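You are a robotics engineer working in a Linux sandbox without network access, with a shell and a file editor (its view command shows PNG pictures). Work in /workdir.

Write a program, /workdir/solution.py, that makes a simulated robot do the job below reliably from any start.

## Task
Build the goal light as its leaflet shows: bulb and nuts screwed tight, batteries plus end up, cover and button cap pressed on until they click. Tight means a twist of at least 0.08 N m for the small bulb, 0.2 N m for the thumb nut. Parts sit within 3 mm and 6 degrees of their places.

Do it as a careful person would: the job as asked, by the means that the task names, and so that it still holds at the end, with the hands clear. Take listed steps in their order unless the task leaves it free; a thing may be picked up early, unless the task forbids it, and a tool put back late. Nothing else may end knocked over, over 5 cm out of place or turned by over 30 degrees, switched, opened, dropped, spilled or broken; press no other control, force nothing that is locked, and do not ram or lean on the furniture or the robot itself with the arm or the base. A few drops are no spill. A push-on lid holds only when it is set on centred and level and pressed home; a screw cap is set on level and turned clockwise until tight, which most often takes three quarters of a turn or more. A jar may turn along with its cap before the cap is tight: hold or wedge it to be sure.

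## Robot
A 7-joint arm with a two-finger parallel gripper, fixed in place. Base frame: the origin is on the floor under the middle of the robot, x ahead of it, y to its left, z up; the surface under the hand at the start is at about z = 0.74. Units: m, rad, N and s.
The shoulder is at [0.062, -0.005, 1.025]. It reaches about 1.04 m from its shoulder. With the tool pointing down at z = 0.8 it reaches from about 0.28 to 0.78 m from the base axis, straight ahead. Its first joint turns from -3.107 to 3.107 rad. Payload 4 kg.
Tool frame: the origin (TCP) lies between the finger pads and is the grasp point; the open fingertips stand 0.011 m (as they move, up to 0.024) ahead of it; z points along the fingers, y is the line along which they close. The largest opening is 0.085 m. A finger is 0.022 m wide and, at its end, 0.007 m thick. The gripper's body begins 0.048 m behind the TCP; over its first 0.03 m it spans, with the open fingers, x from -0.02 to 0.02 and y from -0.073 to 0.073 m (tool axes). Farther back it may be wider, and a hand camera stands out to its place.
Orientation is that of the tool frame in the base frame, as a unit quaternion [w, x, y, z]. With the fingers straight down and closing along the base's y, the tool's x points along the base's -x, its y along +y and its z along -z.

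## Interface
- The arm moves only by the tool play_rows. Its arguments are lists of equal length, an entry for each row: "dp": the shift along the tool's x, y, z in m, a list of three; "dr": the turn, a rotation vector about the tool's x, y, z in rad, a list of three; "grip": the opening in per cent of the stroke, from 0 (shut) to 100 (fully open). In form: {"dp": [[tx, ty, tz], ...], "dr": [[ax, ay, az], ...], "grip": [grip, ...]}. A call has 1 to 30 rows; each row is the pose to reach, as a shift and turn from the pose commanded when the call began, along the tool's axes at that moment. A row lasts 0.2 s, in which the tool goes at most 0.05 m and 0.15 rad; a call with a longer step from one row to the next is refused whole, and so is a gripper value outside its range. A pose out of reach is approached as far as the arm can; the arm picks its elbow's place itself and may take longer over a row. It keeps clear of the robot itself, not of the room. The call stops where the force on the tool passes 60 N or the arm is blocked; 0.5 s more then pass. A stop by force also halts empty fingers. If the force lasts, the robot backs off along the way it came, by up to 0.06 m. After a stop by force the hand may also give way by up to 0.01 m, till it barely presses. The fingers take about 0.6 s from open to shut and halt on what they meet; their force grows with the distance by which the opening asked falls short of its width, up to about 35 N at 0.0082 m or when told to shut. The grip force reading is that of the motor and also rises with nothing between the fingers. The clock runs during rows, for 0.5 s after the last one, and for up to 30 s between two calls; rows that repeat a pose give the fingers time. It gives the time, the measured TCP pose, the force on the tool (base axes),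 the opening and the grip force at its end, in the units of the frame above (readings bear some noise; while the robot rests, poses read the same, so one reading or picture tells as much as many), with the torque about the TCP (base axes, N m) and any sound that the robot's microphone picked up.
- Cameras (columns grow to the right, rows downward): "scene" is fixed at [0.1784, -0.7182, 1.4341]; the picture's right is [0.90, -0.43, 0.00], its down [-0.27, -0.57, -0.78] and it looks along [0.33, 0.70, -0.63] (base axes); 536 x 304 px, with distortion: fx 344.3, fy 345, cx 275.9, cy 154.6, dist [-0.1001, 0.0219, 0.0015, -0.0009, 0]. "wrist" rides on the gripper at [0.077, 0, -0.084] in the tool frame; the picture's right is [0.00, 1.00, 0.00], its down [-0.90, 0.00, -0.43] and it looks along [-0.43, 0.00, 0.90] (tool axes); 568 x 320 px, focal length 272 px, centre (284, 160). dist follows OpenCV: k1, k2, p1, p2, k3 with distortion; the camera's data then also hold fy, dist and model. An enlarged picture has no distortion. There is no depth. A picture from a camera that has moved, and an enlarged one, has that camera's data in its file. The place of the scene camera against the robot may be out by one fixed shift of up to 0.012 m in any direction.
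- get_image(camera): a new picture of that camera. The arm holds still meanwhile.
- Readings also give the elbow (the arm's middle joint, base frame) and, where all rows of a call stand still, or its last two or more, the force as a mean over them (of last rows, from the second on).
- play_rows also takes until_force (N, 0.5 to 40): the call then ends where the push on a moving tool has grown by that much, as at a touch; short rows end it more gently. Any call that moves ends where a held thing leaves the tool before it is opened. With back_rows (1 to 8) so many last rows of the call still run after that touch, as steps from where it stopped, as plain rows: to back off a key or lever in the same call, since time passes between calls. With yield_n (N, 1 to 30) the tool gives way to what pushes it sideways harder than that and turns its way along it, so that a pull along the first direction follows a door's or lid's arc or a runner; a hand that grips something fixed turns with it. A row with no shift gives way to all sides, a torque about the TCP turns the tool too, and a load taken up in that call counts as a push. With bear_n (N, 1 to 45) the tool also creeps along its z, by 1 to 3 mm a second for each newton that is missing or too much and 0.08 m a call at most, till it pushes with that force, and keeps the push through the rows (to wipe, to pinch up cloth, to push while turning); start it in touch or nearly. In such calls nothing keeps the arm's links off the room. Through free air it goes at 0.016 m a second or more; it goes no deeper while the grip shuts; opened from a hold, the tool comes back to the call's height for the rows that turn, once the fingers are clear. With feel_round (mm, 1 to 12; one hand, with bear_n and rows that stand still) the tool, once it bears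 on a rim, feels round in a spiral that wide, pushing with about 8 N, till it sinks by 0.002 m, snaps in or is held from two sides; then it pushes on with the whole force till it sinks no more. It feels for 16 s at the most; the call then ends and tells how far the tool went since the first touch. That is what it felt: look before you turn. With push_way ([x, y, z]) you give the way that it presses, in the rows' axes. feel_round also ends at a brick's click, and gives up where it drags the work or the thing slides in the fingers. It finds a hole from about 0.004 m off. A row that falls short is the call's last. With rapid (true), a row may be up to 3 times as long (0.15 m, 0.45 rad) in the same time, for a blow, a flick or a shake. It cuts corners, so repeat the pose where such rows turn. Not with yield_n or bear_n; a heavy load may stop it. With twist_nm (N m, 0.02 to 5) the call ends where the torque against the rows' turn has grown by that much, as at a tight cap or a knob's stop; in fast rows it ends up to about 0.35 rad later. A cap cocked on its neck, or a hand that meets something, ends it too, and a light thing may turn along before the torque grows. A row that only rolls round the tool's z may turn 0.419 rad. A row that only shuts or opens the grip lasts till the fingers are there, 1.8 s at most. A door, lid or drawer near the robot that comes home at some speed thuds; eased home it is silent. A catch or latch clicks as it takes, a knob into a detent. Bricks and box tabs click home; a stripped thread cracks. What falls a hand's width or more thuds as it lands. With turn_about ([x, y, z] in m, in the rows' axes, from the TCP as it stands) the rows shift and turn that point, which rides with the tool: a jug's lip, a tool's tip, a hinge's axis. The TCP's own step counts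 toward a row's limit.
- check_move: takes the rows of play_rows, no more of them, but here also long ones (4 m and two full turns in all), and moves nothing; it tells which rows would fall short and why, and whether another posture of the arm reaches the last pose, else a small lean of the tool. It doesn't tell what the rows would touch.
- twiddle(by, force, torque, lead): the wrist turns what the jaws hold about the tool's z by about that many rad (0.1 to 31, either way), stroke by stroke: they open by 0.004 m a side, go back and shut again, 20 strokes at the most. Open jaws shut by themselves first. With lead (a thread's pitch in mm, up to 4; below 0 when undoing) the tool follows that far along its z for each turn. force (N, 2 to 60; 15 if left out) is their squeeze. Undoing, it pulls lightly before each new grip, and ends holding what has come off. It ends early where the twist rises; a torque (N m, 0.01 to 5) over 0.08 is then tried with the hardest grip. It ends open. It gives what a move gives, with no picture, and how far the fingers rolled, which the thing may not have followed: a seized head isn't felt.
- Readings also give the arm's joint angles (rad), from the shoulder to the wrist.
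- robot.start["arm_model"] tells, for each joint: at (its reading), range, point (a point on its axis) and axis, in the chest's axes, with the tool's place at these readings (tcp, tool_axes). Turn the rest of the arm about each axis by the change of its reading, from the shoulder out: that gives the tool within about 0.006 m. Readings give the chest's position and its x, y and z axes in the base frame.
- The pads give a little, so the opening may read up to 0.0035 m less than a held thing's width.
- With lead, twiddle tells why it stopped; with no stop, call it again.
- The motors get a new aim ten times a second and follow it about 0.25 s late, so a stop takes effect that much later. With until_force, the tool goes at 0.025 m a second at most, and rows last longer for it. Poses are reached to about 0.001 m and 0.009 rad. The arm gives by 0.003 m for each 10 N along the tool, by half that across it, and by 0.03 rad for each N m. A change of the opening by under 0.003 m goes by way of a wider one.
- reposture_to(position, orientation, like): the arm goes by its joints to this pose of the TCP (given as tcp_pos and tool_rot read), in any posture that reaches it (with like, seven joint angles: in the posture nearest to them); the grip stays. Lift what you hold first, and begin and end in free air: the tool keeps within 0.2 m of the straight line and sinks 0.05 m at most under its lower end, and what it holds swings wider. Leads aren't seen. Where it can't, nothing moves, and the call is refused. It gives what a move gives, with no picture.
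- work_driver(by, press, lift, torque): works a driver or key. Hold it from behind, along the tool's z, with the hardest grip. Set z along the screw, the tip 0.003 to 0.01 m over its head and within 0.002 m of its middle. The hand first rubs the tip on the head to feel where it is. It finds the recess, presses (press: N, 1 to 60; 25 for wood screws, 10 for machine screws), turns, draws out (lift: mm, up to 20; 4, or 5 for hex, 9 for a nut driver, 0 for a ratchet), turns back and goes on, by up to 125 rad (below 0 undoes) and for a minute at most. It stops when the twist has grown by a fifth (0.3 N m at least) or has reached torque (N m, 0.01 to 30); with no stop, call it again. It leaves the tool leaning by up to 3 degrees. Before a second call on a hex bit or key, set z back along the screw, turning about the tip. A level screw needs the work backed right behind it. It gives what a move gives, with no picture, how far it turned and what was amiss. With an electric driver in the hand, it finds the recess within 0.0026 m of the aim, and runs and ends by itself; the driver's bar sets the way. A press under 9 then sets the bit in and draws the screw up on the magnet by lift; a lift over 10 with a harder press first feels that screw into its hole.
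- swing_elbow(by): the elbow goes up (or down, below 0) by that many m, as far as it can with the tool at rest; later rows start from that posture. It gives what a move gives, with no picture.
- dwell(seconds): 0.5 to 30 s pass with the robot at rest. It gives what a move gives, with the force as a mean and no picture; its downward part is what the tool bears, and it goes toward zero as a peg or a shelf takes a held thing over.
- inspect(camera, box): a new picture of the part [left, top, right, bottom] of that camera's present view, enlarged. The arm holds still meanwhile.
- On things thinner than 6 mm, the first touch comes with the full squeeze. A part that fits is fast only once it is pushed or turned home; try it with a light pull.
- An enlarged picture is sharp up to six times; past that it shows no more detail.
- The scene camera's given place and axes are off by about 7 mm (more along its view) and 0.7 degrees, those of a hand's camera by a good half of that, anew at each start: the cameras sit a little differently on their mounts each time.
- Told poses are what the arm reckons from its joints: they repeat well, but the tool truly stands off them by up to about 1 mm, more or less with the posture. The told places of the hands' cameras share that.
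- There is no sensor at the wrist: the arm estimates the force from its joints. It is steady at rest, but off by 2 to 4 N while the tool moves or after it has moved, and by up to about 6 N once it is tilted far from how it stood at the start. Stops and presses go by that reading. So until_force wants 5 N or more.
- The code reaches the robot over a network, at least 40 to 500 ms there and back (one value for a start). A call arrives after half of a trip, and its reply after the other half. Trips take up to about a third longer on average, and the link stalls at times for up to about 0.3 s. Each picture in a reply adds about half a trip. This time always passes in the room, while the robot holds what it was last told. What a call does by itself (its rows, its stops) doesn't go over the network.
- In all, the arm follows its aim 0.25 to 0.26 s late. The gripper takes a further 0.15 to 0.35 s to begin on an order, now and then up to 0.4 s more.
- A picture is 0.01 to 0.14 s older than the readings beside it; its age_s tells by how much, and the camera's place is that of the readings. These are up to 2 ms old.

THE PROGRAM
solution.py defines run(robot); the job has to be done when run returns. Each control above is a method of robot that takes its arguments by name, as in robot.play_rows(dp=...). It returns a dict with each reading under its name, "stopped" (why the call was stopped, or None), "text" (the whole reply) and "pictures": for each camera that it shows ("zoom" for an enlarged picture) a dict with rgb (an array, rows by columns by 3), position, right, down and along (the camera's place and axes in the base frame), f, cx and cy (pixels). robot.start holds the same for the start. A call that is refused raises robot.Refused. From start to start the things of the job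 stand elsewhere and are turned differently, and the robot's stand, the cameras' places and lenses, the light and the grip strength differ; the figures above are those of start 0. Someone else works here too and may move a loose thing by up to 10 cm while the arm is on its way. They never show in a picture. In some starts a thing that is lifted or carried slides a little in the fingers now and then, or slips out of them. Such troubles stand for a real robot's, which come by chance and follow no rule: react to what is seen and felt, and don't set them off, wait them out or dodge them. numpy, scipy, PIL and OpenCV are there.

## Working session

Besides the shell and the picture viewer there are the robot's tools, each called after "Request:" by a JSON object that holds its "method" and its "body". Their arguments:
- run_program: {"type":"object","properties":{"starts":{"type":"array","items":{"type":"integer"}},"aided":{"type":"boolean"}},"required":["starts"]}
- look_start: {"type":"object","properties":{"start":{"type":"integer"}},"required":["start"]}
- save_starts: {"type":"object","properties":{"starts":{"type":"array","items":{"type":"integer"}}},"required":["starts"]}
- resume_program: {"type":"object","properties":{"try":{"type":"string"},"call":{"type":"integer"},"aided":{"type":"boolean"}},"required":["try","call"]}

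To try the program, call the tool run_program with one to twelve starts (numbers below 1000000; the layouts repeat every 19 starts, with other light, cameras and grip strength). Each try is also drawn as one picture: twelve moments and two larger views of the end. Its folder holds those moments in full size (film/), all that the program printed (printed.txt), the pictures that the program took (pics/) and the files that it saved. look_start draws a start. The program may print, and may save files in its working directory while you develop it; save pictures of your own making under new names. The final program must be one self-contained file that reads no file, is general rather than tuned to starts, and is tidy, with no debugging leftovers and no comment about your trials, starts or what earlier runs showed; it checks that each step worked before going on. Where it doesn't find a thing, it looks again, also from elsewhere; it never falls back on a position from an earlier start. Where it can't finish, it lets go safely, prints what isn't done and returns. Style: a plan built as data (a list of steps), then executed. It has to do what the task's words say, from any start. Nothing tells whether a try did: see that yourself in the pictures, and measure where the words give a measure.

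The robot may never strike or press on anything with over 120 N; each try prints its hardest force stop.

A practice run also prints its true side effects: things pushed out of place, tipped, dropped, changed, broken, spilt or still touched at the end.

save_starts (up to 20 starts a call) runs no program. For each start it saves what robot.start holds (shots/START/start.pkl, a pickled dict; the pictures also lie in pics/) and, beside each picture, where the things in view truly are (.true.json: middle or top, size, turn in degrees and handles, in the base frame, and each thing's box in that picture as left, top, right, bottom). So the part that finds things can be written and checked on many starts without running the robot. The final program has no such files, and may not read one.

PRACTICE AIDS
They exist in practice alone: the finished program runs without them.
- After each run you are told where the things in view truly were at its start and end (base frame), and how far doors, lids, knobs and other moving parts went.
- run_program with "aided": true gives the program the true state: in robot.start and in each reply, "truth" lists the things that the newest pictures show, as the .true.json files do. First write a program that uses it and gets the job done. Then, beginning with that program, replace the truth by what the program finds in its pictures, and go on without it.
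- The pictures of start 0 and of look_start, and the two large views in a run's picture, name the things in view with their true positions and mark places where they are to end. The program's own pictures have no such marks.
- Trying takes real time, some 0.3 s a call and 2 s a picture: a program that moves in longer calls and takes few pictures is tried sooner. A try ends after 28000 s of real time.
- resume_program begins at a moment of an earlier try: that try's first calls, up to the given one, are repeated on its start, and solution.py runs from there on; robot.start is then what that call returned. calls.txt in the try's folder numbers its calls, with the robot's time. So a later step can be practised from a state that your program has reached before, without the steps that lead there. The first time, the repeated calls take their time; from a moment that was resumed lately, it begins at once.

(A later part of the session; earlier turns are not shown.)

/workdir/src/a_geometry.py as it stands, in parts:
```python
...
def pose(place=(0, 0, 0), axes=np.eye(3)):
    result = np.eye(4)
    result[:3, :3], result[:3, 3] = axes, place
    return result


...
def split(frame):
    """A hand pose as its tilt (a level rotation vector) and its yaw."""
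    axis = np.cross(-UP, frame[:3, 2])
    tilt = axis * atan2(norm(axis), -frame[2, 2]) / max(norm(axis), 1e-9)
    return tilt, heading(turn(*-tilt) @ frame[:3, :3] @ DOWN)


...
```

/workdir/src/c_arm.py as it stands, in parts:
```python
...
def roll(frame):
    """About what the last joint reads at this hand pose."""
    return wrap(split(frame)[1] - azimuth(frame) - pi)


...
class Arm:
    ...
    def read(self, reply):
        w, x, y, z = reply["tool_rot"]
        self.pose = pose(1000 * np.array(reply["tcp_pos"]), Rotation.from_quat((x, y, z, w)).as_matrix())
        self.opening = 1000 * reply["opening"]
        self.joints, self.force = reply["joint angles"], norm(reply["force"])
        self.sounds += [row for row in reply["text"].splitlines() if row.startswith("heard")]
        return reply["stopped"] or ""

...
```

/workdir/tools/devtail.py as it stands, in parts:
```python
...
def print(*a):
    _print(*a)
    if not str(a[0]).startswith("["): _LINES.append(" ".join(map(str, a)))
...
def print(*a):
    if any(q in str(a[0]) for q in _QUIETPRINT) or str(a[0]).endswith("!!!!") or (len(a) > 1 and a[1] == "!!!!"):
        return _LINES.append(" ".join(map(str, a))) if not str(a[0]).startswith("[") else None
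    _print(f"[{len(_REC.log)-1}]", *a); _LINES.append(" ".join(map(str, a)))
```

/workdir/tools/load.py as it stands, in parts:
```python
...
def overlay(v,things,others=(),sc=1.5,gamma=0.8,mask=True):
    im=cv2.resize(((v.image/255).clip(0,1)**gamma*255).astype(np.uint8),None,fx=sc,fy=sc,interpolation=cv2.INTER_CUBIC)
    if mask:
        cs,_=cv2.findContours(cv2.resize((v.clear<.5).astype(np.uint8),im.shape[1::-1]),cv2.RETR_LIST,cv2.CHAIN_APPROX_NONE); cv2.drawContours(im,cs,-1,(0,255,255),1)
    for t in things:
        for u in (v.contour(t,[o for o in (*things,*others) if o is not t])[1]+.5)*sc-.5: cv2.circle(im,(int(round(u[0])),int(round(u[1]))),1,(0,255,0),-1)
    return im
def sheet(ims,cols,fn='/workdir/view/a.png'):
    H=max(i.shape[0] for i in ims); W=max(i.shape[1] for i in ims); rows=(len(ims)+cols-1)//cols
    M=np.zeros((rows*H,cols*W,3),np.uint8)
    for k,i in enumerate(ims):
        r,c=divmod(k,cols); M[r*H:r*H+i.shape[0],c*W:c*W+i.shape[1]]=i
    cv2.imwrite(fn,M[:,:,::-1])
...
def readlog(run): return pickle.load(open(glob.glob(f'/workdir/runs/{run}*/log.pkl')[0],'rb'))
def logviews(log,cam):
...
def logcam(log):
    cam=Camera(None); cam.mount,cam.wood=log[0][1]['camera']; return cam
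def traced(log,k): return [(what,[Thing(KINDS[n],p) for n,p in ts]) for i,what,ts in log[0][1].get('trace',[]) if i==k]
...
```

```bash
cd /workdir && cat tools/build.py tools/load.py tools/where.py tools/ed.py tools/devtail.py dev/tumble.py dev/stress.py tools/n.sh tools/m.sh
```

```text
import glob,sys,re
src=''.join(open(f).read().rstrip('\n')+'\n\n\n' for f in sorted(glob.glob('/workdir/src/[a-z]_*.py')))
if 'final' in sys.argv:
    src=''.join(l for l in src.splitlines(True) if not l.rstrip().endswith('#D')).rstrip('\n')+'\n'
else:
    for f in sys.argv[1:]: src+=open(f).read()
    src+=open('/workdir/tools/devtail.py').read()
open('/workdir/solution.py','w').write(src); compile(src,'s','exec'); print(len(src.splitlines()),'lines')
import glob,pickle,types
_src=''.join(open(f).read() for f in sorted(glob.glob('/workdir/src/[a-z]_*.py')))
exec(compile(_src,'main','exec'))
np.set_printoptions(suppress=True,precision=2,linewidth=200)
def mkview(cam,item,opening=85):
    n,p,q,c=item[:4]
    return View(cam,c,pose(np.array(p)*1e3,Rotation.from_quat([*q[1:],q[0]]).as_matrix()),item[4] if len(item)>4 else opening)
def overlay(v,things,others=(),sc=1.5,gamma=0.8,mask=True):
    im=cv2.resize(((v.image/255).clip(0,1)**gamma*255).astype(np.uint8),None,fx=sc,fy=sc,interpolation=cv2.INTER_CUBIC)
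    if mask:
        cs,_=cv2.findContours(cv2.resize((v.clear<.5).astype(np.uint8),im.shape[1::-1]),cv2.RETR_LIST,cv2.CHAIN_APPROX_NONE); cv2.drawContours(im,cs,-1,(0,255,255),1)
    for t in things:
        for u in (v.contour(t,[o for o in (*things,*others) if o is not t])[1]+.5)*sc-.5: cv2.circle(im,(int(round(u[0])),int(round(u[1]))),1,(0,255,0),-1)
    return im
def sheet(ims,cols,fn='/workdir/view/a.png'):
    H=max(i.shape[0] for i in ims); W=max(i.shape[1] for i in ims); rows=(len(ims)+cols-1)//cols
    M=np.zeros((rows*H,cols*W,3),np.uint8)
    for k,i in enumerate(ims):
        r,c=divmod(k,cols); M[r*H:r*H+i.shape[0],c*W:c*W+i.shape[1]]=i
    cv2.imwrite(fn,M[:,:,::-1])
def unpack(o):
    if isinstance(o,dict) and o.get('pictures'):
        o=dict(o); o['pictures']={k:{**v,'rgb':cv2.imdecode(np.frombuffer(v['rgb'],np.uint8),cv2.IMREAD_UNCHANGED)} for k,v in o['pictures'].items()}
    return o
def readlog(run): return pickle.load(open(glob.glob(f'/workdir/runs/{run}*/log.pkl')[0],'rb'))
def logviews(log,cam):
    "call index -> View"
    out={}
    for i,(name,kw,o) in enumerate(log):
        if isinstance(o,str): continue
        if 'tcp_pos' in o:
            w,x,y,z=o['tool_rot']; tool=pose(1e3*np.array(o['tcp_pos']),Rotation.from_quat((x,y,z,w)).as_matrix()); op=1e3*o['opening']
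        if name in('get_image','inspect') and kw['camera']=='wrist':
            out[i]=View(cam,list(unpack(o)['pictures'].values())[0],tool,op)
    return out
def note(*a,things=()): print(*[np.round(x,2).tolist() if isinstance(x,(np.ndarray,float,np.floating)) else x for x in a])

KINDS={k.name:k for k in (*LOOSE_KINDS,BASE)}
def logcam(log):
    cam=Camera(None); cam.mount,cam.wood=log[0][1]['camera']; return cam
def traced(log,k): return [(what,[Thing(KINDS[n],p) for n,p in ts]) for i,what,ts in log[0][1].get('trace',[]) if i==k]
def show(run,ks,cols=3,sc=0.9,pick=lambda ts:ts[:1],fn='/workdir/view/a.png'):
    log=readlog(run); V=logviews(log,logcam(log)); ims=[]
    for k in ks:
        k=max(j for j in V if j<=k); im=overlay(V[k],[t for w,ts in traced(log,k) for t in pick(ts)],sc=sc,mask=False)
        cv2.putText(im,str(k),(4,16),0,0.55,(255,255,0),2); ims.append(im)
    sheet(ims,cols,fn)
from load import *
def crop(run,k,point,half=110,size=300,draw=True):
    "the survey view before call k that shows the point best, cropped round it, with what was found"
    log=readlog(run); V=logviews(log,logcam(log)); P=np.array(point,float)
    i,_,ts=[t for t in log[0][1]['trace'] if t[1]=='found' and t[0]<=k][-1]
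    T=[Thing(KINDS[n],p) for n,p in ts if n!='base']
    ks=[j for j in V if j<=i][-6:]
    j=min(ks,key=lambda j:norm(V[j].project(P)-V[j].centre+(0,40))+500*(not V[j].shows(P)[0]))
    v=V[j]; s=size/(2*half*v.scale(P)); im=overlay(v,T if draw else [],sc=s,mask=False); u=v.project(P)*s
    im=cv2.getRectSubPix(im,(size,size),tuple(u)); cv2.putText(im,run[-2:]+':'+str(i),(4,16),0,0.55,(255,255,0),2); return im
def sub(p,a,b,n=1):
    p='/workdir/'+p; s=open(p).read(); assert a in s,(p,a); open(p,'w').write(s.replace(a,b) if n==0 else s.replace(a,b,n))
def between(p,a,b,new):
    p='/workdir/'+p; s=open(p).read(); i=s.index(a); j=s.index(b,i) if b else len(s); open(p,'w').write(s[:i]+new+s[j:])


# ---- development harness
import pickle as _pickle, traceback as _tb, time as _time
def _pack(o):
    o = dict(o)
    if o.get("pictures"):
        o["pictures"] = {k: {**v, "rgb": cv2.imencode(".png", np.ascontiguousarray(v["rgb"]))[1].tobytes()} for k, v in o["pictures"].items()}
    return o
class _Recorder:
    def __init__(s, robot):
        s._r, s.Refused, s.start = robot, robot.Refused, robot.start
        s.log, s.t = [("start", {}, _pack(robot.start))], robot.start.get("t", 0)
    def __getattr__(s, name):
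        f = getattr(s._r, name)
        def call(**kw):
            try: o = f(**kw)
            except s.Refused as e:
                s.log.append((name, kw, str(e))); raise
            s.log.append((name, kw, _pack(o))); s.t = o.get("t", s.t)
            return o
        return call
_REC = None
_LINES = []
_QUIET = ()
_print = print
def print(*a):
    _print(*a)
    if not str(a[0]).startswith("["): _LINES.append(" ".join(map(str, a)))
def note(*a, things=()):
    if things: _REC.log[0][1].setdefault("trace", []).append((len(_REC.log) - 1, a[0].strip(), [(t.kind.name, t.pose.copy()) for t in things]))
    if a[0].strip() in _QUIET: return _LINES.append(" ".join(map(str, [f"[{len(_REC.log)-1} {_REC.t:.0f}s]", *[np.round(x, 2).tolist() if isinstance(x, (np.ndarray, float, np.floating)) else x for x in a]])))
    _LINES.append(" ".join(map(str, [f"[{len(_REC.log)-1} {_REC.t:.0f}s]", *[np.round(x, 2).tolist() if isinstance(x, (np.ndarray, float, np.floating)) else x for x in a]])))
    if a[0].strip() in ("!!!!",): print(f"[{len(_REC.log)-1} {_REC.t:.0f}s]", *[np.round(x, 2).tolist() if isinstance(x, (np.ndarray, float, np.floating)) else x for x in a])
_run = run
def run(robot):
    global _REC
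    _REC = _Recorder(robot)
    try: _run(_REC)
    except Exception: print(_tb.format_exc())
    finally: _pickle.dump(_REC.log, open("log.pkl", "wb")); open("notes.txt", "w").write("\n".join(_LINES) + "\n")
    print("cpu", round(_time.process_time()), "sim", round(_REC.t), "calls", len(_REC.log))
def _state(b):
    T = lambda ts: [(t.kind.name, t.pose) for t in ts]
    be = b.bench
    return dict(call=len(_REC.log) - 1, aim=b.arm.aim, grip=b.arm.grip, mount=b.camera.mount, wood=b.camera.wood, base=be.base.pose,
                fitted=T(be.base.parts), loose=T(be.loose), clutter=be.clutter, area=be.area)
def checkpoint(b, todo):
    if not todo: return
    step = todo[0]
    _REC.log[0][1][step.name] = _pickle.loads(_pickle.dumps(_state(b)))
_QUIETPRINT = ("practice drop",)
_print2 = print
def print(*a):
    if any(q in str(a[0]) for q in _QUIETPRINT) or str(a[0]).endswith("!!!!") or (len(a) > 1 and a[1] == "!!!!"):
        return _LINES.append(" ".join(map(str, a))) if not str(a[0]).startswith("[") else None
    _print(f"[{len(_REC.log)-1}]", *a); _LINES.append(" ".join(map(str, a)))

# ---- practice only: tips parts over on purpose, to exercise the recovery
import random as _random
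_KINDS = (BULB, COVER, REFLECTOR, GUARD, NUT, COVER, BATTERY, REFLECTOR, CAP)
def _tumble(b, kind):
    global seat_grasp
    keep, arm = seat_grasp, b.arm
    thing = b.find(kind)
    leans = (-0.6, 0.6, 0.8, -0.8)
    def leaned(t, points):
        g = choose(t, points, t.kind.grips[:2], leans)
        return g and replace(g, direct=True)
    seat_grasp = leaned
    try: b.fetch(kind)
    finally: seat_grasp = keep
    points = b.bench.obstacles()
    for _ in range(4000):
        near = _random.random() < 0.5
        place = b.bench.base.middle[:2] + np.array([_random.uniform(-150, 130), _random.uniform(-300, 300)])
        gap = b.bench.base.distance(np.array([*place, TABLE + 10]))
        if not (gap < 50 if _tumble.near else gap > 70) or min(norm(t.middle[:2] - place) for t in b.bench.loose) < 75: continue
        axes = hand_axes(_random.uniform(0, 2 * pi), _random.choice((-1, 1)) * _random.uniform(0.8, 1.3))
        f = shifted(over_origin(b.load, axes), (*place, _random.uniform(45, 110)))
        if slant(f @ b.load.pose) > (1.75 if kind in (COVER, REFLECTOR, CAP) else 1.3) and reachable(f) and stretch(f) > 400 and stretch(backed(f, 30)) > 380 and lowest(f, hand(60)[6:]) > 25 and clearance([f], 85, points, b.load) > 20: break
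    else: raise Mishap("no drop pose")
    b.travel(f)
    note("  DROP", kind.name, place, slant(f @ b.load.pose), b.held.floor - TABLE)
    b.let_go(spare=16)
    arm.play([arm.aim] * 4)
def _stand(b, kind):
    if b.unsure:
        b.empty_hand(); b.survey()
    b.unsure = True
    for _ in range(6):
        b.find(kind)
        bad = [t for t in b.bench.loose if t.kind is kind and t.sure and (slant(t.pose) > 0.1 or t.floor > TABLE + 5)]
        if b.bench.missing(kind): raise Mishap("one is missing")
        if not bad:
            b.unsure = False
            return note("  STANDS", kind.name)
        t = bad[0]; t.sure = False
        b.take(t, b.approach(t)); b.put_down()
    raise Mishap("rounds")
def run(robot):
    _random.seed(int(robot.start["pictures"]["scene"]["rgb"].sum()))
    b = Builder(robot)
    b.arm.reposture(HOME); b.survey(); b.unsure = False
    for kind in _KINDS:
        _tumble.near = _random.random() < 0.4
        try:
            note("==", "tumble", kind.name); _tumble(b, kind)
        except Mishap as m: print("tumble:", m)
        b.unsure = True
        n = len(_REC.log)
        for k in range(4):
            try:
                _stand(b, kind); break
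            except Mishap as m: print(kind.name, "!!", m)
        else:
            print("FAILED", kind.name); b.empty_hand()
    attempt(robot, "withdraw", b.withdraw)

# ---- practice only: lets parts fall on purpose, to exercise the recovery
import random as _random
_DROP = dict(left=None, done=set(), step=None)
_FAR = 420
_take, _play, _install = Builder.take, Arm.play, Builder.install
def _take2(self, thing, grasp):
    _DROP["left"] = None
    _take(self, thing, grasp)
    if _DROP["step"] not in _DROP["done"] and (grasp.direct or _random.random() < 0.3):
        _DROP["left"] = _random.uniform(30, _FAR)
def _play2(self, poses, grips=None, **options):
    if _DROP["left"] is None or options or (grips and grips[0] != self.grip):
        if grips and grips[0] != self.grip: _DROP["left"] = None
        return _play(self, poses, grips, **options)
    run = np.cumsum([norm((b - a)[:3, 3]) for a, b in zip([self.aim] + poses, poses)])
    if run[-1] < _DROP["left"]:
        _DROP["left"] -= run[-1]
        return _play(self, poses, grips)
    k, grip = int(np.searchsorted(run, _DROP["left"])), self.grip
    rows = (poses + [poses[-1]] * 4)[:k + 4]
    _DROP["left"] = None; _DROP["done"].add(_DROP["step"])
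    _play(self, rows, [grip] * k + [self.opening + 7] * 4)
    note("  DROP at", self.pose[:3, 3], self.sounds)
    _play(self, [self.aim], [grip])
    return "practice drop"
def _install2(self, step):
    _DROP["step"] = step.name
    _install(self, step)
Builder.take, Arm.play, Builder.install = _take2, _play2, _install2
PLAN = [replace(s, screw=None, home=37.5) if s.kind is NUT else s for s in PLAN]
def run(robot):
    _random.seed(int(robot.start["pictures"]["scene"]["rgb"].sum()))
    builder = Builder(robot)
    builder.arm.reposture(HOME)
    for step in PLAN:
        if not attempt(robot, step.name, builder.install, step):
            print("FAILED", step.name)
    attempt(robot, "withdraw", builder.withdraw)
#!/bin/bash
# n.sh run from to
awk -v a=$2 -v b=$3 '{ if (match($0,/^\[[0-9]+/)) k=substr($0,2,RLENGTH-1)+0; if (k>=a && k<=b) print }' /workdir/runs/$1*/notes.txt | sed 's/  */ /g; s/, / /g' | cut -c1-150
#!/bin/bash
# m.sh run from to : terse notes
/workdir/tools/n.sh $1 $2 $3 | grep -v "twiddle\|elbow\|\] base\|\] load\|!!!!\|\] ==\|\] down\|practice drop" | sed 's/While trying to [^:]*: /!! /; s/ [0-9]*s\]/]/; s/slant /s/; s/ open [0-9.]*//' | cut -c1-${4:-120}
```

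```bash
cd /workdir && cp -r src /tmp/src_026 && python3 tools/build.py && tools/n.sh 026_start42 620 640
```

```text
1770 lines
[622 2163s] confirm guard [565.95 348.78] 0.62 1.86
[625 2166s] confirm guard [565.77 349.14] 0.6 0.54
[628 2176s] closed 23.9 [-1.04 0.4 -0.12]
[629 2176s] load 0.38 [2.2 -2.2 0.1 0.1 -0.8] | 0.38 [-3.9 -1.9 -12.1 25.4 -4.9] 23.9 
Traceback (most recent call last):
 File "solution.py" line 1813 in run
 try: _run(_REC)
 ~~~~^^^^^^
 File "solution.py" line 1770 in run
 _stand(b kind); break
 ~~~~~~^^^^^^^^^
 File "solution.py" line 1755 in _stand
 b.take(t b.approach(t)); b.put_down()
 ~~~~~~~~~~^^
 File "solution.py" line 1517 in put_down
 self.travel(raised(frame 30))
 ~~~~~~~~~~~^^^^^^^^^^^^^^^^^^^
 File "solution.py" line 1356 in travel
 self.arm.move(arrive goal grip=opening)
 ~~~~~~~~~~~~~^^^^^^^^^^^^^^^^^^^^^^^^^^^^
 File "solution.py" line 551 in move
 stopped = self.play(poses[1:] None if grip is None else [grip] * (len(poses) - 1))
 File "solution.py" line 532 in play
 stopped = self.read(self.robot.play_rows(
 ~~~~~~~~~~~~~~~~~~~~^
 File "solution.py" line 1791 in call
 try: o = f(**kw)
 ~^^^^^^
Refused: row 1 steps farther than a row can; nothing moved
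```

Request:
{"method": "run_program", "body": {"starts": [44,45,101]}}

```text
start 44: the program ran to its end; ended at 938 s after 426 calls; force stops 0; side effects: none; picture: runs/027_start44/film.png
truly, at the start (base frame, m): lamp reflector middle [0.662, 0.235, 0.768], turned 36.0 degrees; red lens middle [0.848, 0.307, 0.786], turned 91.0 degrees; wire guard middle [0.444, 0.227, 0.798], turned -88.0 degrees; blue battery middle [0.722, -0.094, 0.765], turned -130.0 degrees; blue battery middle [0.662, -0.236, 0.765], turned -113.0 degrees; small bulb middle [0.843, 0.14, 0.764], turned 165.0 degrees; thumb nut middle [0.589, -0.298, 0.747], turned -19.0 degrees; thumb nut middle [0.759, -0.372, 0.747], turned 146.0 degrees; battery cover middle [0.672, -0.354, 0.758], turned -71.0 degrees; yellow button cap middle [0.385, -0.273, 0.749], turned 55.0 degrees; bulb rest middle [0.585, 0.185, 0.749], turned -90.0 degrees; goal light base middle [0.62, -0.013, 0.769], turned -90.0 degrees
truly, at the end (base frame, m): red lens middle [0.617, 0.035, 0.814], turned 113.0 degrees; wire guard middle [0.618, 0.035, 0.826], turned -90.0 degrees; thumb nut middle [0.617, 0.104, 0.779], turned 107.0 degrees; thumb nut middle [0.617, -0.036, 0.779], turned 78.0 degrees; battery cover middle [0.647, -0.108, 0.807], turned -90.0 degrees; yellow button cap middle [0.585, -0.108, 0.781], turned 93.0 degrees; goal light base middle [0.617, -0.013, 0.769], turned -90.0 degrees; bulb rest middle [0.585, 0.185, 0.749], turned -90.0 degrees
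truly, parts that move: right window handle turns from 0 (shut) to 90 (open) degrees: 0 at the start, 0 to 0 on the way, 0 at the end; neck spring turns from 0 (shut) to 10 (open) degrees: 0 at the start, 0 to 0 on the way, 0 at the end
[115] While trying to set the lens: a move was cut short (stopped in row 2: the held thing left the tool; the commanded pose is now the measured one).
[426] cpu 58 sim 938 calls 427

start 45: the program ran to its end; ended at 1385 s after 505 calls; force stops 0; side effects: none; picture: runs/027_start45/film.png
truly, at the start (base frame, m): lamp reflector middle [0.731, 0.081, 0.768], turned 80.0 degrees; red lens middle [0.752, 0.342, 0.786], turned -27.0 degrees; wire guard middle [0.536, 0.552, 0.798], turned 91.0 degrees; blue battery middle [0.647, -0.148, 0.765], turned -2.0 degrees; blue battery middle [0.487, 0.056, 0.765], turned 94.0 degrees; small bulb middle [0.744, 0.167, 0.764], turned 163.0 degrees; thumb nut middle [0.375, -0.001, 0.747], turned 155.0 degrees; thumb nut middle [0.656, -0.234, 0.747], turned 149.0 degrees; battery cover middle [0.365, -0.142, 0.758], turned 137.0 degrees; yellow button cap middle [0.729, -0.065, 0.749], turned -97.0 degrees; neck spring middle [0.6, -0.435, 0.855], turned to 0.0 degrees (shut 0.0, open 10.0); tiny puck middle [0.585, -0.36, 0.745], turned -90.0 degrees; goalie body middle [0.594, -0.435, 0.786], turned -90.0 degrees; goal light base middle [0.62, 0.087, 0.769], turned -90.0 degrees; bobblehead plinth middle [0.605, -0.55, 0.752], turned -90.0 degrees
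truly, at the end (base frame, m): red lens middle [0.619, 0.135, 0.814], turned -42.0 degrees; wire guard middle [0.62, 0.135, 0.826], turned 89.0 degrees; thumb nut middle [0.62, 0.205, 0.779], turned -112.0 degrees; thumb nut middle [0.619, 0.065, 0.779], turned 86.0 degrees; battery cover middle [0.648, -0.007, 0.807], turned 90.0 degrees; yellow button cap middle [0.586, -0.007, 0.781], turned -90.0 degrees; goal light base middle [0.619, 0.088, 0.769], turned -91.0 degrees; bulb rest middle [0.585, 0.285, 0.749], turned -90.0 degrees
truly, parts that move: neck spring turns from 0 (shut) to 10 (open) degrees: 0 at the start, 0 to 0 on the way, 0 at the end
[33] While trying to screw in the bulb: no bulb is where one was expected.
[131] While trying to set the reflector: the reflector has swung too far in the fingers.
[256] While trying to set the guard: a move was cut short (stopped in row 7: the held thing left the tool; the commanded pose is now the measured one).
[505] cpu 438 sim 1385 calls 506

start 101: the program ran to its end; ended at 1031 s after 445 calls; force stops 0; side effects: none; picture: runs/027_start101/film.png
truly, at the start (base frame, m): lamp reflector middle [0.662, 0.235, 0.768], turned 36.0 degrees; red lens middle [0.848, 0.307, 0.786], turned 91.0 degrees; wire guard middle [0.444, 0.227, 0.798], turned -88.0 degrees; blue battery middle [0.722, -0.094, 0.765], turned -130.0 degrees; blue battery middle [0.662, -0.236, 0.765], turned -113.0 degrees; small bulb middle [0.843, 0.14, 0.764], turned 165.0 degrees; thumb nut middle [0.589, -0.298, 0.747], turned -19.0 degrees; thumb nut middle [0.759, -0.372, 0.747], turned 146.0 degrees; battery cover middle [0.672, -0.354, 0.758], turned -71.0 degrees; yellow button cap middle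 [0.385, -0.273, 0.749], turned 55.0 degrees; goal light base middle [0.62, -0.013, 0.769], turned -90.0 degrees; bulb rest middle [0.585, 0.185, 0.749], turned -90.0 degrees
truly, at the end (base frame, m): red lens middle [0.619, 0.035, 0.814], turned 128.0 degrees; wire guard middle [0.619, 0.035, 0.826], turned -90.0 degrees; thumb nut middle [0.619, 0.105, 0.779], turned 103.0 degrees; thumb nut middle [0.619, -0.035, 0.779], turned 75.0 degrees; battery cover middle [0.648, -0.107, 0.807], turned -90.0 degrees; yellow button cap middle [0.586, -0.107, 0.781], turned 93.0 degrees; goal light base middle [0.619, -0.012, 0.769], turned -90.0 degrees; bulb rest middle [0.585, 0.185, 0.749], turned -90.0 degrees
truly, parts that move: neck spring turns from 0 (shut) to 10 (open) degrees: 0 at the start, 0 to 0 on the way, 0 at the end
[33] While trying to screw in the bulb: no bulb is where one was expected.
[445] cpu 61 sim 1031 calls 446
```

```bash
cd /workdir && tools/m.sh 027_start45 0 330 150; echo; tools/m.sh 027_start101 0 70 150; echo; tools/m.sh 027_start44 100 170 150
```

```text
[27] calibrated True [620.3 134.79] [-4.49 1.84 -1.17]
[27] found n cap:1.49 rest:1.43 lens:1.39 ector:1.35 cover:1.33 b nut:1.26 b nut:1.23 bulb:1.21 ttery:1.19 ttery:1.08 guard:0.94?
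[27] take bulb s0.0 tilt 0.0 roll 2.51 w 28 back 0.0 room 6.11 leaves 0 direct
[30] confirm bulb [743.81 166.88] 0.68 0.98
[33] confirm bulb [750.06 172.43] 0.08 8.35
!! no bulb is where one was expected.
[47] found n cap:1.51 rest:1.46 cover:1.33 lens:1.33 ector:1.30 b nut:1.30 b nut:1.25 ttery:1.19 ttery:1.09 bulb:1.29?L1.3 guard:1.00?
[56] identify bulb [740.01 290.7 752.53] 1.23/s1.31/z0 1.15/s1.57/z0 0.95/s3.14/z0 0.91/s1.57/z0 | 1.25/s1.33/z0 1.25/s1.34/z0 1.25/s1.34/z0 0.96
[56] take bulb s1.31 tilt 0.47 roll 1.16 w 28 back 0.0 room 19.42 leaves 0 
[59] confirm bulb [739.77 313.82] 0.71 3.61
[62] confirm bulb [739.82 314.02] 0.67 0.25
[65] closed 28.1 [-0.31 0.17 0.31]
[70] put down [450.09 276.48 740.62] 0.03 740.41
[70] take bulb s0.0 tilt 0.0 roll 0.05 w 28 back 0.0 room 40.0 leaves 0 direct
[73] confirm bulb [450.22 275.84] 0.71 0.66
[76] confirm bulb [450.31 275.83] 0.72 0.09
[79] closed 27.7 [-0.01 0.37 -0.1]
[104] seat 0.61 [-0.2 0.0 1.4 0.5 0.1 0.0] | 0.62 [-0.3 0.1 1.5 0.6 0.4 0.0] 0.8899999856948853
[104] take reflector s0.0 tilt 0.3 roll -0.29 w 47 back 0.0 room 14.45 leaves 0 
[107] confirm reflector [730.76 81.08] 0.85 0.69
[110] confirm reflector [730.81 81.17] 0.82 0.2
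[113] closed 46.9 [0.09 0.06 0.01]
[118] put down [468.41 169.14 739.96] 0.0 739.85
[118] take reflector s0.0 tilt 0.0 roll 2.69 w 47 back 0.0 room 34.26 leaves 0 direct
[121] confirm reflector [469.0 168.88] 0.75 2.1
[124] confirm reflector [469.28 169.52] 0.74 0.81
[127] closed 46.9 [-0.28 -0.02 0.2]
!! the reflector has swung too far in the fingers.
[137] put down [468.14 168.87 740.27] 0.0 740.17
[153] found n cap:1.49 rest:1.39 lens:1.38 cover:1.34 b nut:1.26 b nut:1.23 ector:1.15 ttery:1.12 ttery:1.06 guard:0.89?
[153] take reflector s0.0 tilt 0.0 roll -1.16 w 47 back 0.0 room 40.0 leaves 0 direct
[156] confirm reflector [468.1 168.81] 0.75 9.84
[156] take reflector s0.0 tilt 0.0 roll -0.8 w 47 back 0.0 room 39.94 leaves 0 direct
[160] confirm reflector [468.08 168.58] 0.73 0.24
[163] confirm reflector [467.85 168.62] 0.73 0.32
[166] closed 46.9 [-0.15 0.28 0.6]
[183] seat 0.79 [-0.5 1.7 0.6 1.0 0.2 -3.3] | 0.79 [-0.6 1.8 1.1 1.1 0.2 -3.8] 0.800000011920929
[183] take lens s0.0 tilt 0.2 roll -0.06 w 58 back 0.0 room 40.0 leaves 0 
[186] confirm lens [753.09 342.45] 0.84 2.33
[189] confirm lens [752.83 342.0] 0.84 0.52
[192] closed 58.1 [0.06 0.17 0.23]
[197] put down [504.04 383.9 739.84] 0.0 739.74
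[197] take lens s0.0 tilt 0.0 roll -0.06 w 58 back 0.0 room 40.0 leaves 0 direct
[200] confirm lens [504.33 383.53] 0.87 0.47
[203] confirm lens [504.21 384.17] 0.88 0.65
[206] closed 58.1 [0.29 0.33 0.4]
[222] seat 0.9 [0.7 0.1 0.1 0.4 -1.8 -0.0] | 0.9 [0.6 0.1 0.8 0.4 -1.3 -0.0] 0.6899999976158142
[231] identify guard [536.69 552.6 798.5] 1.14/s0.00/z0 0.70/s1.65/z0 0.69/s1.77/z0 0.68/s1.77/z0 | 1.14/s0.00/z0 1.14/s0.00/z0 0.68/s1.70/z0 0.7
[231] take guard s0.0 tilt 0.2 roll -0.06 w 24 back 0.0 room 40.0 leaves 0 
[234] confirm guard [535.95 552.34] 0.56 0.95
[237] confirm guard [536.21 551.95] 0.54 0.59
[240] closed 24.1 [0.06 0.39 0.6]
[245] put down [504.37 456.01 739.74] 0.0 739.57
[245] take guard s0.0 tilt 0.0 roll -0.79 w 24 back 0.0 room 40.0 leaves 0 direct
[248] confirm guard [504.34 456.45] 0.64 0.72
[251] confirm guard [504.09 456.29] 0.61 0.4
[254] closed 24.1 [-0.19 0.01 0.09]
!! a move was cut short (stopped in row 7: the held thing left the tool; the commanded pose is now the measured one).
[272] found n cap:1.51 rest:1.49 b nut:1.35 cover:1.31 b nut:1.26 ttery:1.21 ttery:1.06 guard:1.07?
[275] seat 0.14 [-0.1 0.9 -1.3 1.0 -0.2 -0.1] | 0.12 [-2.3 12.6 -2.1 0.9 -0.5 -1.6] 0.0
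[284] identify guard [505.21 457.33 798.5] 1.21/s0.00/z0 0.73/s1.77/z0 0.70/s1.77/z0 0.70/s2.12/z0 | 1.21/s0.00/z0 1.21/s0.00/z0 0.73/s1.83/z0 0.
[284] take guard s0.0 tilt 0.0 roll -0.8 w 24 back 0.0 room 40.0 leaves 0 direct
[287] confirm guard [504.58 457.06] 0.64 1.23
[290] confirm guard [504.57 457.07] 0.62 0.38
[293] closed 24.1 [0.33 0.13 -0.21]
[312] seat 0.62 [-0.5 0.3 0.0 -0.6 -0.0 -0.5] | 0.61 [-0.5 0.3 -0.3 -0.7 -0.1 -0.5] 0.8500000238418579
[312] take thumb nut s0.0 tilt 0.0 roll 0.0 w 25.3 back 0.0 room 40.0 leaves 0 direct
[315] confirm thumb nut [374.87 -1.18] 0.75 0.77
[318] confirm thumb nut [374.91 -1.29] 0.73 0.11
[321] closed 26.1 [-0.01 0.09 -0.21]

[27] calibrated True [619.19 35.4] [5.77 0.82 2.28]
[27] found n cap:1.45 rest:1.42 ector:1.37 lens:1.30 b nut:1.29 cover:1.26 b nut:1.24 bulb:1.15 ttery:1.09 guard:1.06 ttery:1.01
[27] take bulb s0.0 tilt 0.6 roll -0.97 w 28 back 0.0 room 16.48 leaves 0 
[30] confirm bulb [842.43 140.26] 0.7 0.82
[33] confirm bulb [848.8 134.3] 0.01 8.73
!! no bulb is where one was expected.
[49] found n cap:1.46 rest:1.45 ector:1.34 lens:1.34 cover:1.31 b nut:1.23 b nut:1.21 ttery:1.12 guard:1.09 ttery:1.03 bulb:0.99?L3.1
[59] identify bulb [926.9 162.56 753.97] 1.13/s1.57/z0 1.06/s1.31/z0 1.00/s1.57/z0 0.95/s1.31/z0 | 0.83/s2.92/z0 1.14/s1.61/z0 0.92/s1.22/z0 1.14
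[59] take bulb s1.57 tilt 0.65 roll 0.27 w 28 back 5.0 room 21.91 leaves 1.31 
[62] confirm bulb [903.72 157.37] 0.45 3.37
[65] confirm bulb [903.42 157.46] 0.64 0.31
[68] closed 27.2 [0.13 -0.32 0.05]

[103] seat 0.73 [0.4 0.6 0.0 1.0 -0.0 2.2] | 0.77 [0.4 0.7 0.3 1.0 -0.2 14.1] 0.699999988079071
[103] take lens s0.0 tilt 0.5 roll 0.02 w 58 back 0.0 room 40.0 leaves 0 
[106] confirm lens [848.38 307.58] 0.81 0.95
[109] confirm lens [848.29 307.74] 0.78 0.18
[112] closed 58.0 [-0.34 0.75 -0.0]
!! a move was cut short (stopped in row 2: the held thing left the tool; the commanded pose is now the measured one).
[129] found rest:1.50 n cap:1.48 cover:1.31 b nut:1.24 b nut:1.21 ttery:1.14 guard:1.12 lens:1.38?L1.6 ttery:1.08?
[138] identify lens [795.95 273.12 768.97] 1.41/s1.57/z0 1.04/s1.57/z0 0.70/s0.00/z0 | 1.40/s1.56/z0 1.40/s1.56/z0 0.89/s1.43/z0 0.77/s0.26/z0
[138] take lens s1.57 tilt 0.77 roll 0.27 w 58 back 0.0 room 40.0 leaves 0 
[141] confirm lens [832.57 300.0] 0.81 0.74
[144] confirm lens [832.74 299.94] 0.81 0.22
[147] closed 58.0 [-0.04 0.63 -0.15]
[152] put down [432.16 24.27 741.72] 0.0 741.58
[152] take lens s0.0 tilt 0.0 roll -0.07 w 58 back 0.0 room 40.0 leaves 0 direct
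[155] confirm lens [431.65 24.31] 0.88 0.51
[158] confirm lens [432.0 24.45] 0.88 0.37
[161] closed 58.0 [-0.1 0.55 0.1]
```

```bash
cd /workdir && cat > /tmp/a.py <<'E'
from load import *
ims=[]
for run in ('027_start45','027_start101'):
    log=readlog(run); V=logviews(log,logcam(log))
    for k in range(27,35):
        n,kw,o=log[k]
        print(run,k,n,np.round(o.get('tcp_pos',0),3),o.get('t'),o.get('stopped'),[r for r in o['text'].splitlines() if r.startswith('heard')], o.get('force'))
    for k in (30,31,33):
        im=overlay(V[k],[t for w,ts in traced(log,30) for t in ts[:1]],sc=0.9,mask=False); cv2.putText(im,str(k),(4,16),0,0.55,(255,255,0),2); ims.append(im)
sheet(ims,3)
E
tools/py /tmp/a.py
```

```text
027_start45 27 inspect 0 None None [] None
027_start45 28 play_rows [0.62 0.07 0.97] 69.7 None [] [-0.1, 2.1, 1.3]
027_start45 29 play_rows [0.74 0.17 0.91] 73.3 None [] [-2.6, 1.1, -0.2]
027_start45 30 inspect 0 None None [] None
027_start45 31 get_image 0 None None [] None
027_start45 32 play_rows [0.74 0.17 0.82] 76.5 None ['heard: thud'] [-1.1, 0.8, -0.4]
027_start45 33 inspect 0 None None [] None
027_start45 34 play_rows [0.74 0.17 0.88] 79.2 None [] [-2.3, 0.2, -0.2]
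027_start101 27 inspect 0 None None [] None
027_start101 28 play_rows [ 0.62 -0.02  0.97] 58.1 None [] [0.9, -1.3, 0.1]
027_start101 29 play_rows [0.79 0.2  0.89] 63.6 None [] [0.0, -0.4, 1.2]
027_start101 30 inspect 0 None None [] None
027_start101 31 get_image 0 None None [] None
027_start101 32 play_rows [0.82 0.17 0.83] 65.7 None ['heard: thud, thud'] [0.9, -2.1, 0.8]
027_start101 33 inspect 0 None None [] None
027_start101 34 play_rows [0.82 0.17 0.89] 67.9 None [] [1.6, 0.9, -0.7]
```

View /workdir/view/a.png

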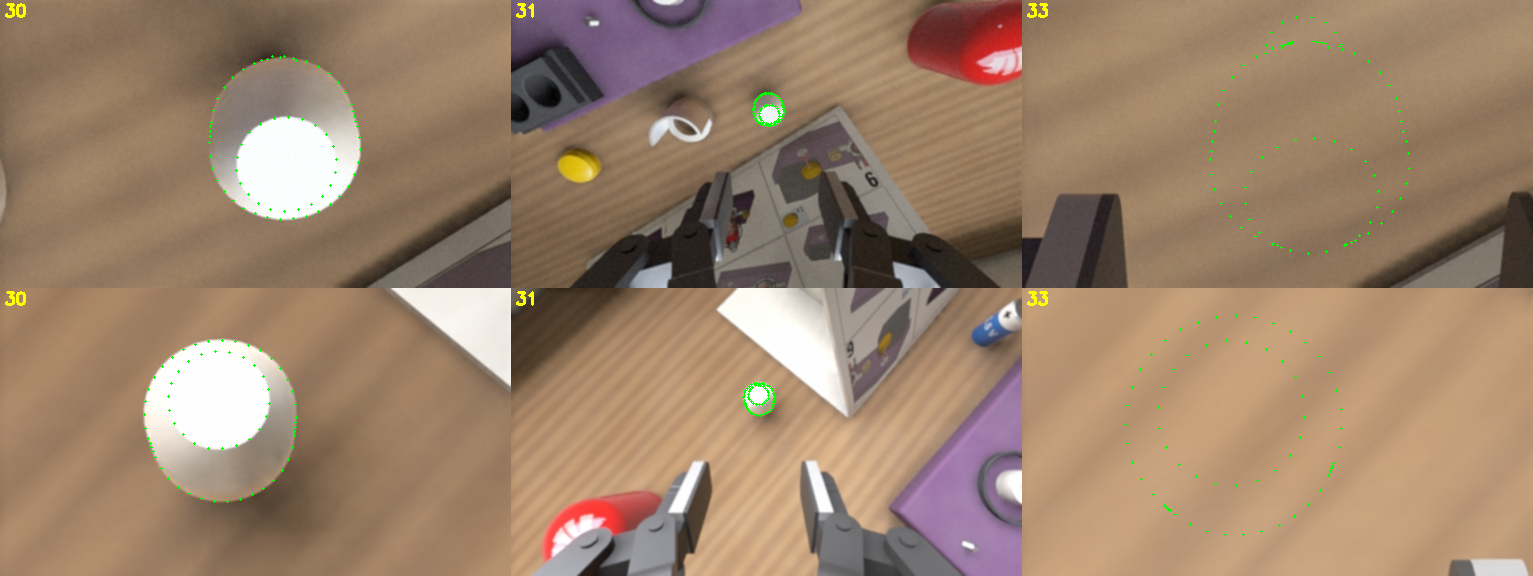

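```bash
cd /workdir && cat > /tmp/a.py <<'E'
import glob,pickle,re
for d in sorted(glob.glob('/workdir/runs/02[0-47]_*')):
    try: log=pickle.load(open(d+'/log.pkl','rb'))
    except Exception as e: print(d,'no log'); continue
    notes=open(d+'/notes.txt').read().splitlines()
    mis=[]
    last=0
    for l in notes:
        m=re.match(r'\[(\d+)',l)
        if m: last=int(m.group(1))
        if 'While trying' in l: mis.append((last,l.split(': ',1)[1][:45]))
    th=[(i,round(o['opening']*1e3),round(o['grip_force']),[round(x,2) for x in o['tcp_pos']]) for i,(n,kw,o) in enumerate(log) if isinstance(o,dict) and 'thud' in o.get('text','') and 'opening' in o and i>0]
    print(d[-12:],th,mis)
E
tools/py /tmp/a.py | cut -c1-330
```

```text
s/020_start1 [] []
s/020_start4 [] []
s/020_start5 [] []
s/020_start6 [] []
s/020_start7 [] []
s/020_start8 [] []
s/021_start4 [] [(70, 'no reflector is where one was expected.'), (269, 'something has been moved.'), (309, 'the battery does not sit in its place.'), (343, 'a move was cut short (fell short).'), (345, 'a move was cut short (fell short).')]
s/021_start5 [] []
s/021_start8 [] [(195, 'a move was cut short (stopped in row 5: the h'), (285, 'no battery is where one was expected.')]
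/022_start10 [] []
/022_start11 [] [(102, 'no lens is where one was expected.'), (145, 'the lens is not in the fingers as it should b'), (153, 'a move was cut short (fell short).')]
/022_start12 [] []
/022_start13 [] [(222, 'the guard is not in the fingers as it should '), (317, 'the guard does not go in.')]
/022_start14 [(276, 14, 0, [0.6, -0.09, 0.88])] [(276, 'a move was cut short (stopped in row 7: the h'), (347, 'a move was cut short (stopped in row 1: the h')]
/022_start15 [(377, 14, 0, [0.59, -0.35, 1.03])] [(165, 'a move was cut short (stopped in row 8: the h'), (309, 'a move was cut short (stopped in row 5: the h'), (335, 'a move was cut short (stopped in row 5: the h'), (377, 'a move was cut short (stopped in row 11: the ')]
/022_start16 [] [(126, 'no guard is where one was expected.')]
s/022_start9 [] []
/023_start17 [(39, 34, 0, [0.67, 0.18, 0.86]), (479, 32, 0, [0.54, 0.06, 0.92]), (592, 32, 0, [0.44, 0.08, 0.96])] [(40, 'a move was cut short (practice drop).'), (70, 'the fingers did not close on the bulb.'), (97, 'no bulb is where one was expected.'), (176, 'a move was cut short (practice drop).'), (196, 'no reflector is wher
/023_start18 [(423, 31, 0, [0.52, 0.3, 1.01]), (594, 33, 0, [0.55, 0.24, 0.9])] [(40, 'a move was cut short (practice drop).'), (139, 'the bulb does not go in.'), (165, 'no bulb is where one was expected.'), (188, 'no bulb is where one was expected.'), (209, 'no bulb is where one was expected.'), (231, 'no bulb is where one was 
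/023_start38 [(305, 31, 0, [0.41, 0.26, 1.01]), (620, 32, 0, [0.53, -0.09, 0.89]), (701, 54, 0, [0.63, -0.39, 0.88])] [(79, 'a move was cut short (practice drop).'), (103, 'there is no free spot on the table.'), (105, 'there is no free spot on the table.'), (107, 'there is no free spot on the table.'), (109, 'there is no free sp
/023_start39 [(308, 33, 0, [0.57, 0.21, 0.87]), (880, 55, 0, [0.6, -0.0, 0.88])] [(54, 'a move was cut short (practice drop).'), (174, 'a move was cut short (practice drop).'), (254, 'a move was cut short (practice drop).'), (309, 'a move was cut short (practice drop).'), (351, 'the thumb nut does not sit in its place.'), (391, 
/workdir/runs/024_start100 no log
/workdir/runs/024_start101 no log
027_start101 [(32, 46, 0, [0.82, 0.17, 0.83])] [(33, 'no bulb is where one was expected.')]
/027_start44 [] [(115, 'a move was cut short (stopped in row 2: the h')]
/027_start45 [(32, 46, 0, [0.74, 0.17, 0.82])] [(33, 'no bulb is where one was expected.'), (131, 'the reflector has swung too far in the finger'), (256, 'a move was cut short (stopped in row 7: the h')]
```

```bash
cd /workdir && ls runs/027_start45 runs/027_start45/film; sed -n 28,40p runs/027_start45/calls.txt | cut -c1-250; ls runs/024_start101; cat runs/024_start101/printed.txt | cut -c1-200
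```

```text
runs/027_start45:
calls.txt
film
film.png
log.pkl
notes.txt
pics
printed.txt
solution.py

runs/027_start45/film:
00_0s.png
01_40s.png
02_82s.png
03_162s.png
04_242s.png
05_306s.png
06_437s.png
07_543s.png
08_803s.png
09_1113s.png
10_1244s.png
11_1385s.png
28 69.7 s play_rows
29 73.3 s play_rows
30 73.8 s inspect
31 74.5 s get_image
32 76.5 s play_rows
33 77.0 s inspect
34 79.2 s play_rows
35 82.0 s play_rows
36 87.7 s play_rows
37 88.2 s get_image
38 91.0 s play_rows
39 91.4 s get_image
40 94.0 s play_rows
calls.txt
film
film.png
pics
printed.txt
solution.py
While trying to screw on the first nut: a move was cut short (stopped in row 8: the held thing left the tool; the commanded pose is now the measured one).
While trying to put in the second battery: a move was cut short (stopped in row 10: the held thing left the tool; the commanded pose is now the measured one).
While trying to put in the second battery: there is no way to take hold of the battery.
While trying to put in the second battery: there is no way to take hold of the battery.
While trying to put in the second battery: there is no way to take hold of the battery.
While trying to put in the second battery: there is no way to take hold of the battery.
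While trying to put in the second battery: there is no way to take hold of the battery.
While trying to put in the second battery: there is no way to take hold of the battery.
While trying to put in the second battery: there is no way to take hold of the battery.
Not done: put in the second battery.
Not done: press on the cover.
Not done: press on the button cap.
```

```bash
cd /workdir && cat > /tmp/a.py <<'E'
from load import *
log=readlog('026_start42')
for k in range(627,len(log)):
    n,kw,o=log[k]
    if n=='play_rows':
        print(k,n,len(kw['dp']),np.round(np.array(kw['dp'])[[0,-1]]*1e3,1).tolist(),np.round(np.array(kw['dr'])[[0,-1]],2).tolist(), o if isinstance(o,str) else (o['stopped'],np.round(o['joint angles'],2)))
        if not isinstance(o,str):
            w,x,y,z=o['tool_rot']; tool=pose(1e3*np.array(o['tcp_pos']),Rotation.from_quat((x,y,z,w)).as_matrix()); print('   ',tool[:3,3],split(tool),roll(tool))
    else: print(k,n)
E
tools/py /tmp/a.py
```

```text
627 play_rows 25 [[0.0, -0.0, 4.9], [0.1, -0.0, 123.0]] [[0.0, -0.0, 0.0], [0.0, -0.0, 0.0]] (None, array([ 1.29,  0.86,  0.25,  2.08,  1.77,  0.53, -2.72]))
    [446.  336.6 775.2] (array([-0.02, -0.77,  0.  ]), -2.9989777240192126) -0.5745251998694494
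628 play_rows 1 [[0.0, 0.0, -0.0], [0.0, 0.0, -0.0]] [[-0.0, 0.0, -0.0], [-0.0, 0.0, -0.0]] (None, array([ 1.28,  0.86,  0.25,  2.09,  1.79,  0.53, -2.75]))
    [445.7 336.5 775. ] (array([-0.02, -0.78,  0.  ]), -3.0009797253525443) -0.5767651601074633
629 inspect
630 play_rows 7 [[17.1, 3.0, -17.5], [102.3, 18.3, -105.2]] [[0.0, 0.0, 0.0], [-0.0, 0.0, 0.0]] (None, array([ 1.26,  0.48,  0.21,  2.03,  1.22,  0.63, -1.97]))
    [446.7 335.9 922.8] (array([-0.02, -0.77,  0.  ]), -2.996824375624185) -0.5704436728322655
631 play_rows 18 [[1.6, -1.5, 1.3], [10.9, 1.3, 44.3]] [[-0.04, -0.04, -0.14], [-0.02, -0.99, -1.99]] row 1 steps farther than a row can; nothing moved
```

```bash
cd /workdir && cat > /tmp/a.py <<'E'
from load import *
ims=[]
for run,ks in (('026_start42',(329,374,418)),('026_start43',(166,222,320))):
    log=readlog(run); V=logviews(log,logcam(log))
    for k in ks[:2]:
        js=[j for j in V if k-9<j<=k][-3:]
        print(run,k,js)
        for j in js:
            im=overlay(V[j],[],sc=0.9,mask=False); cv2.putText(im,run[-2:]+':'+str(j),(4,16),0,0.55,(255,255,0),2); ims.append(im)
sheet(ims,3)
E
tools/py /tmp/a.py
```

```text
026_start42 329 [322, 326, 329]
026_start42 374 [367, 371, 374]
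026_start43 166 [159, 163, 166]
026_start43 222 [215, 219, 222]
```

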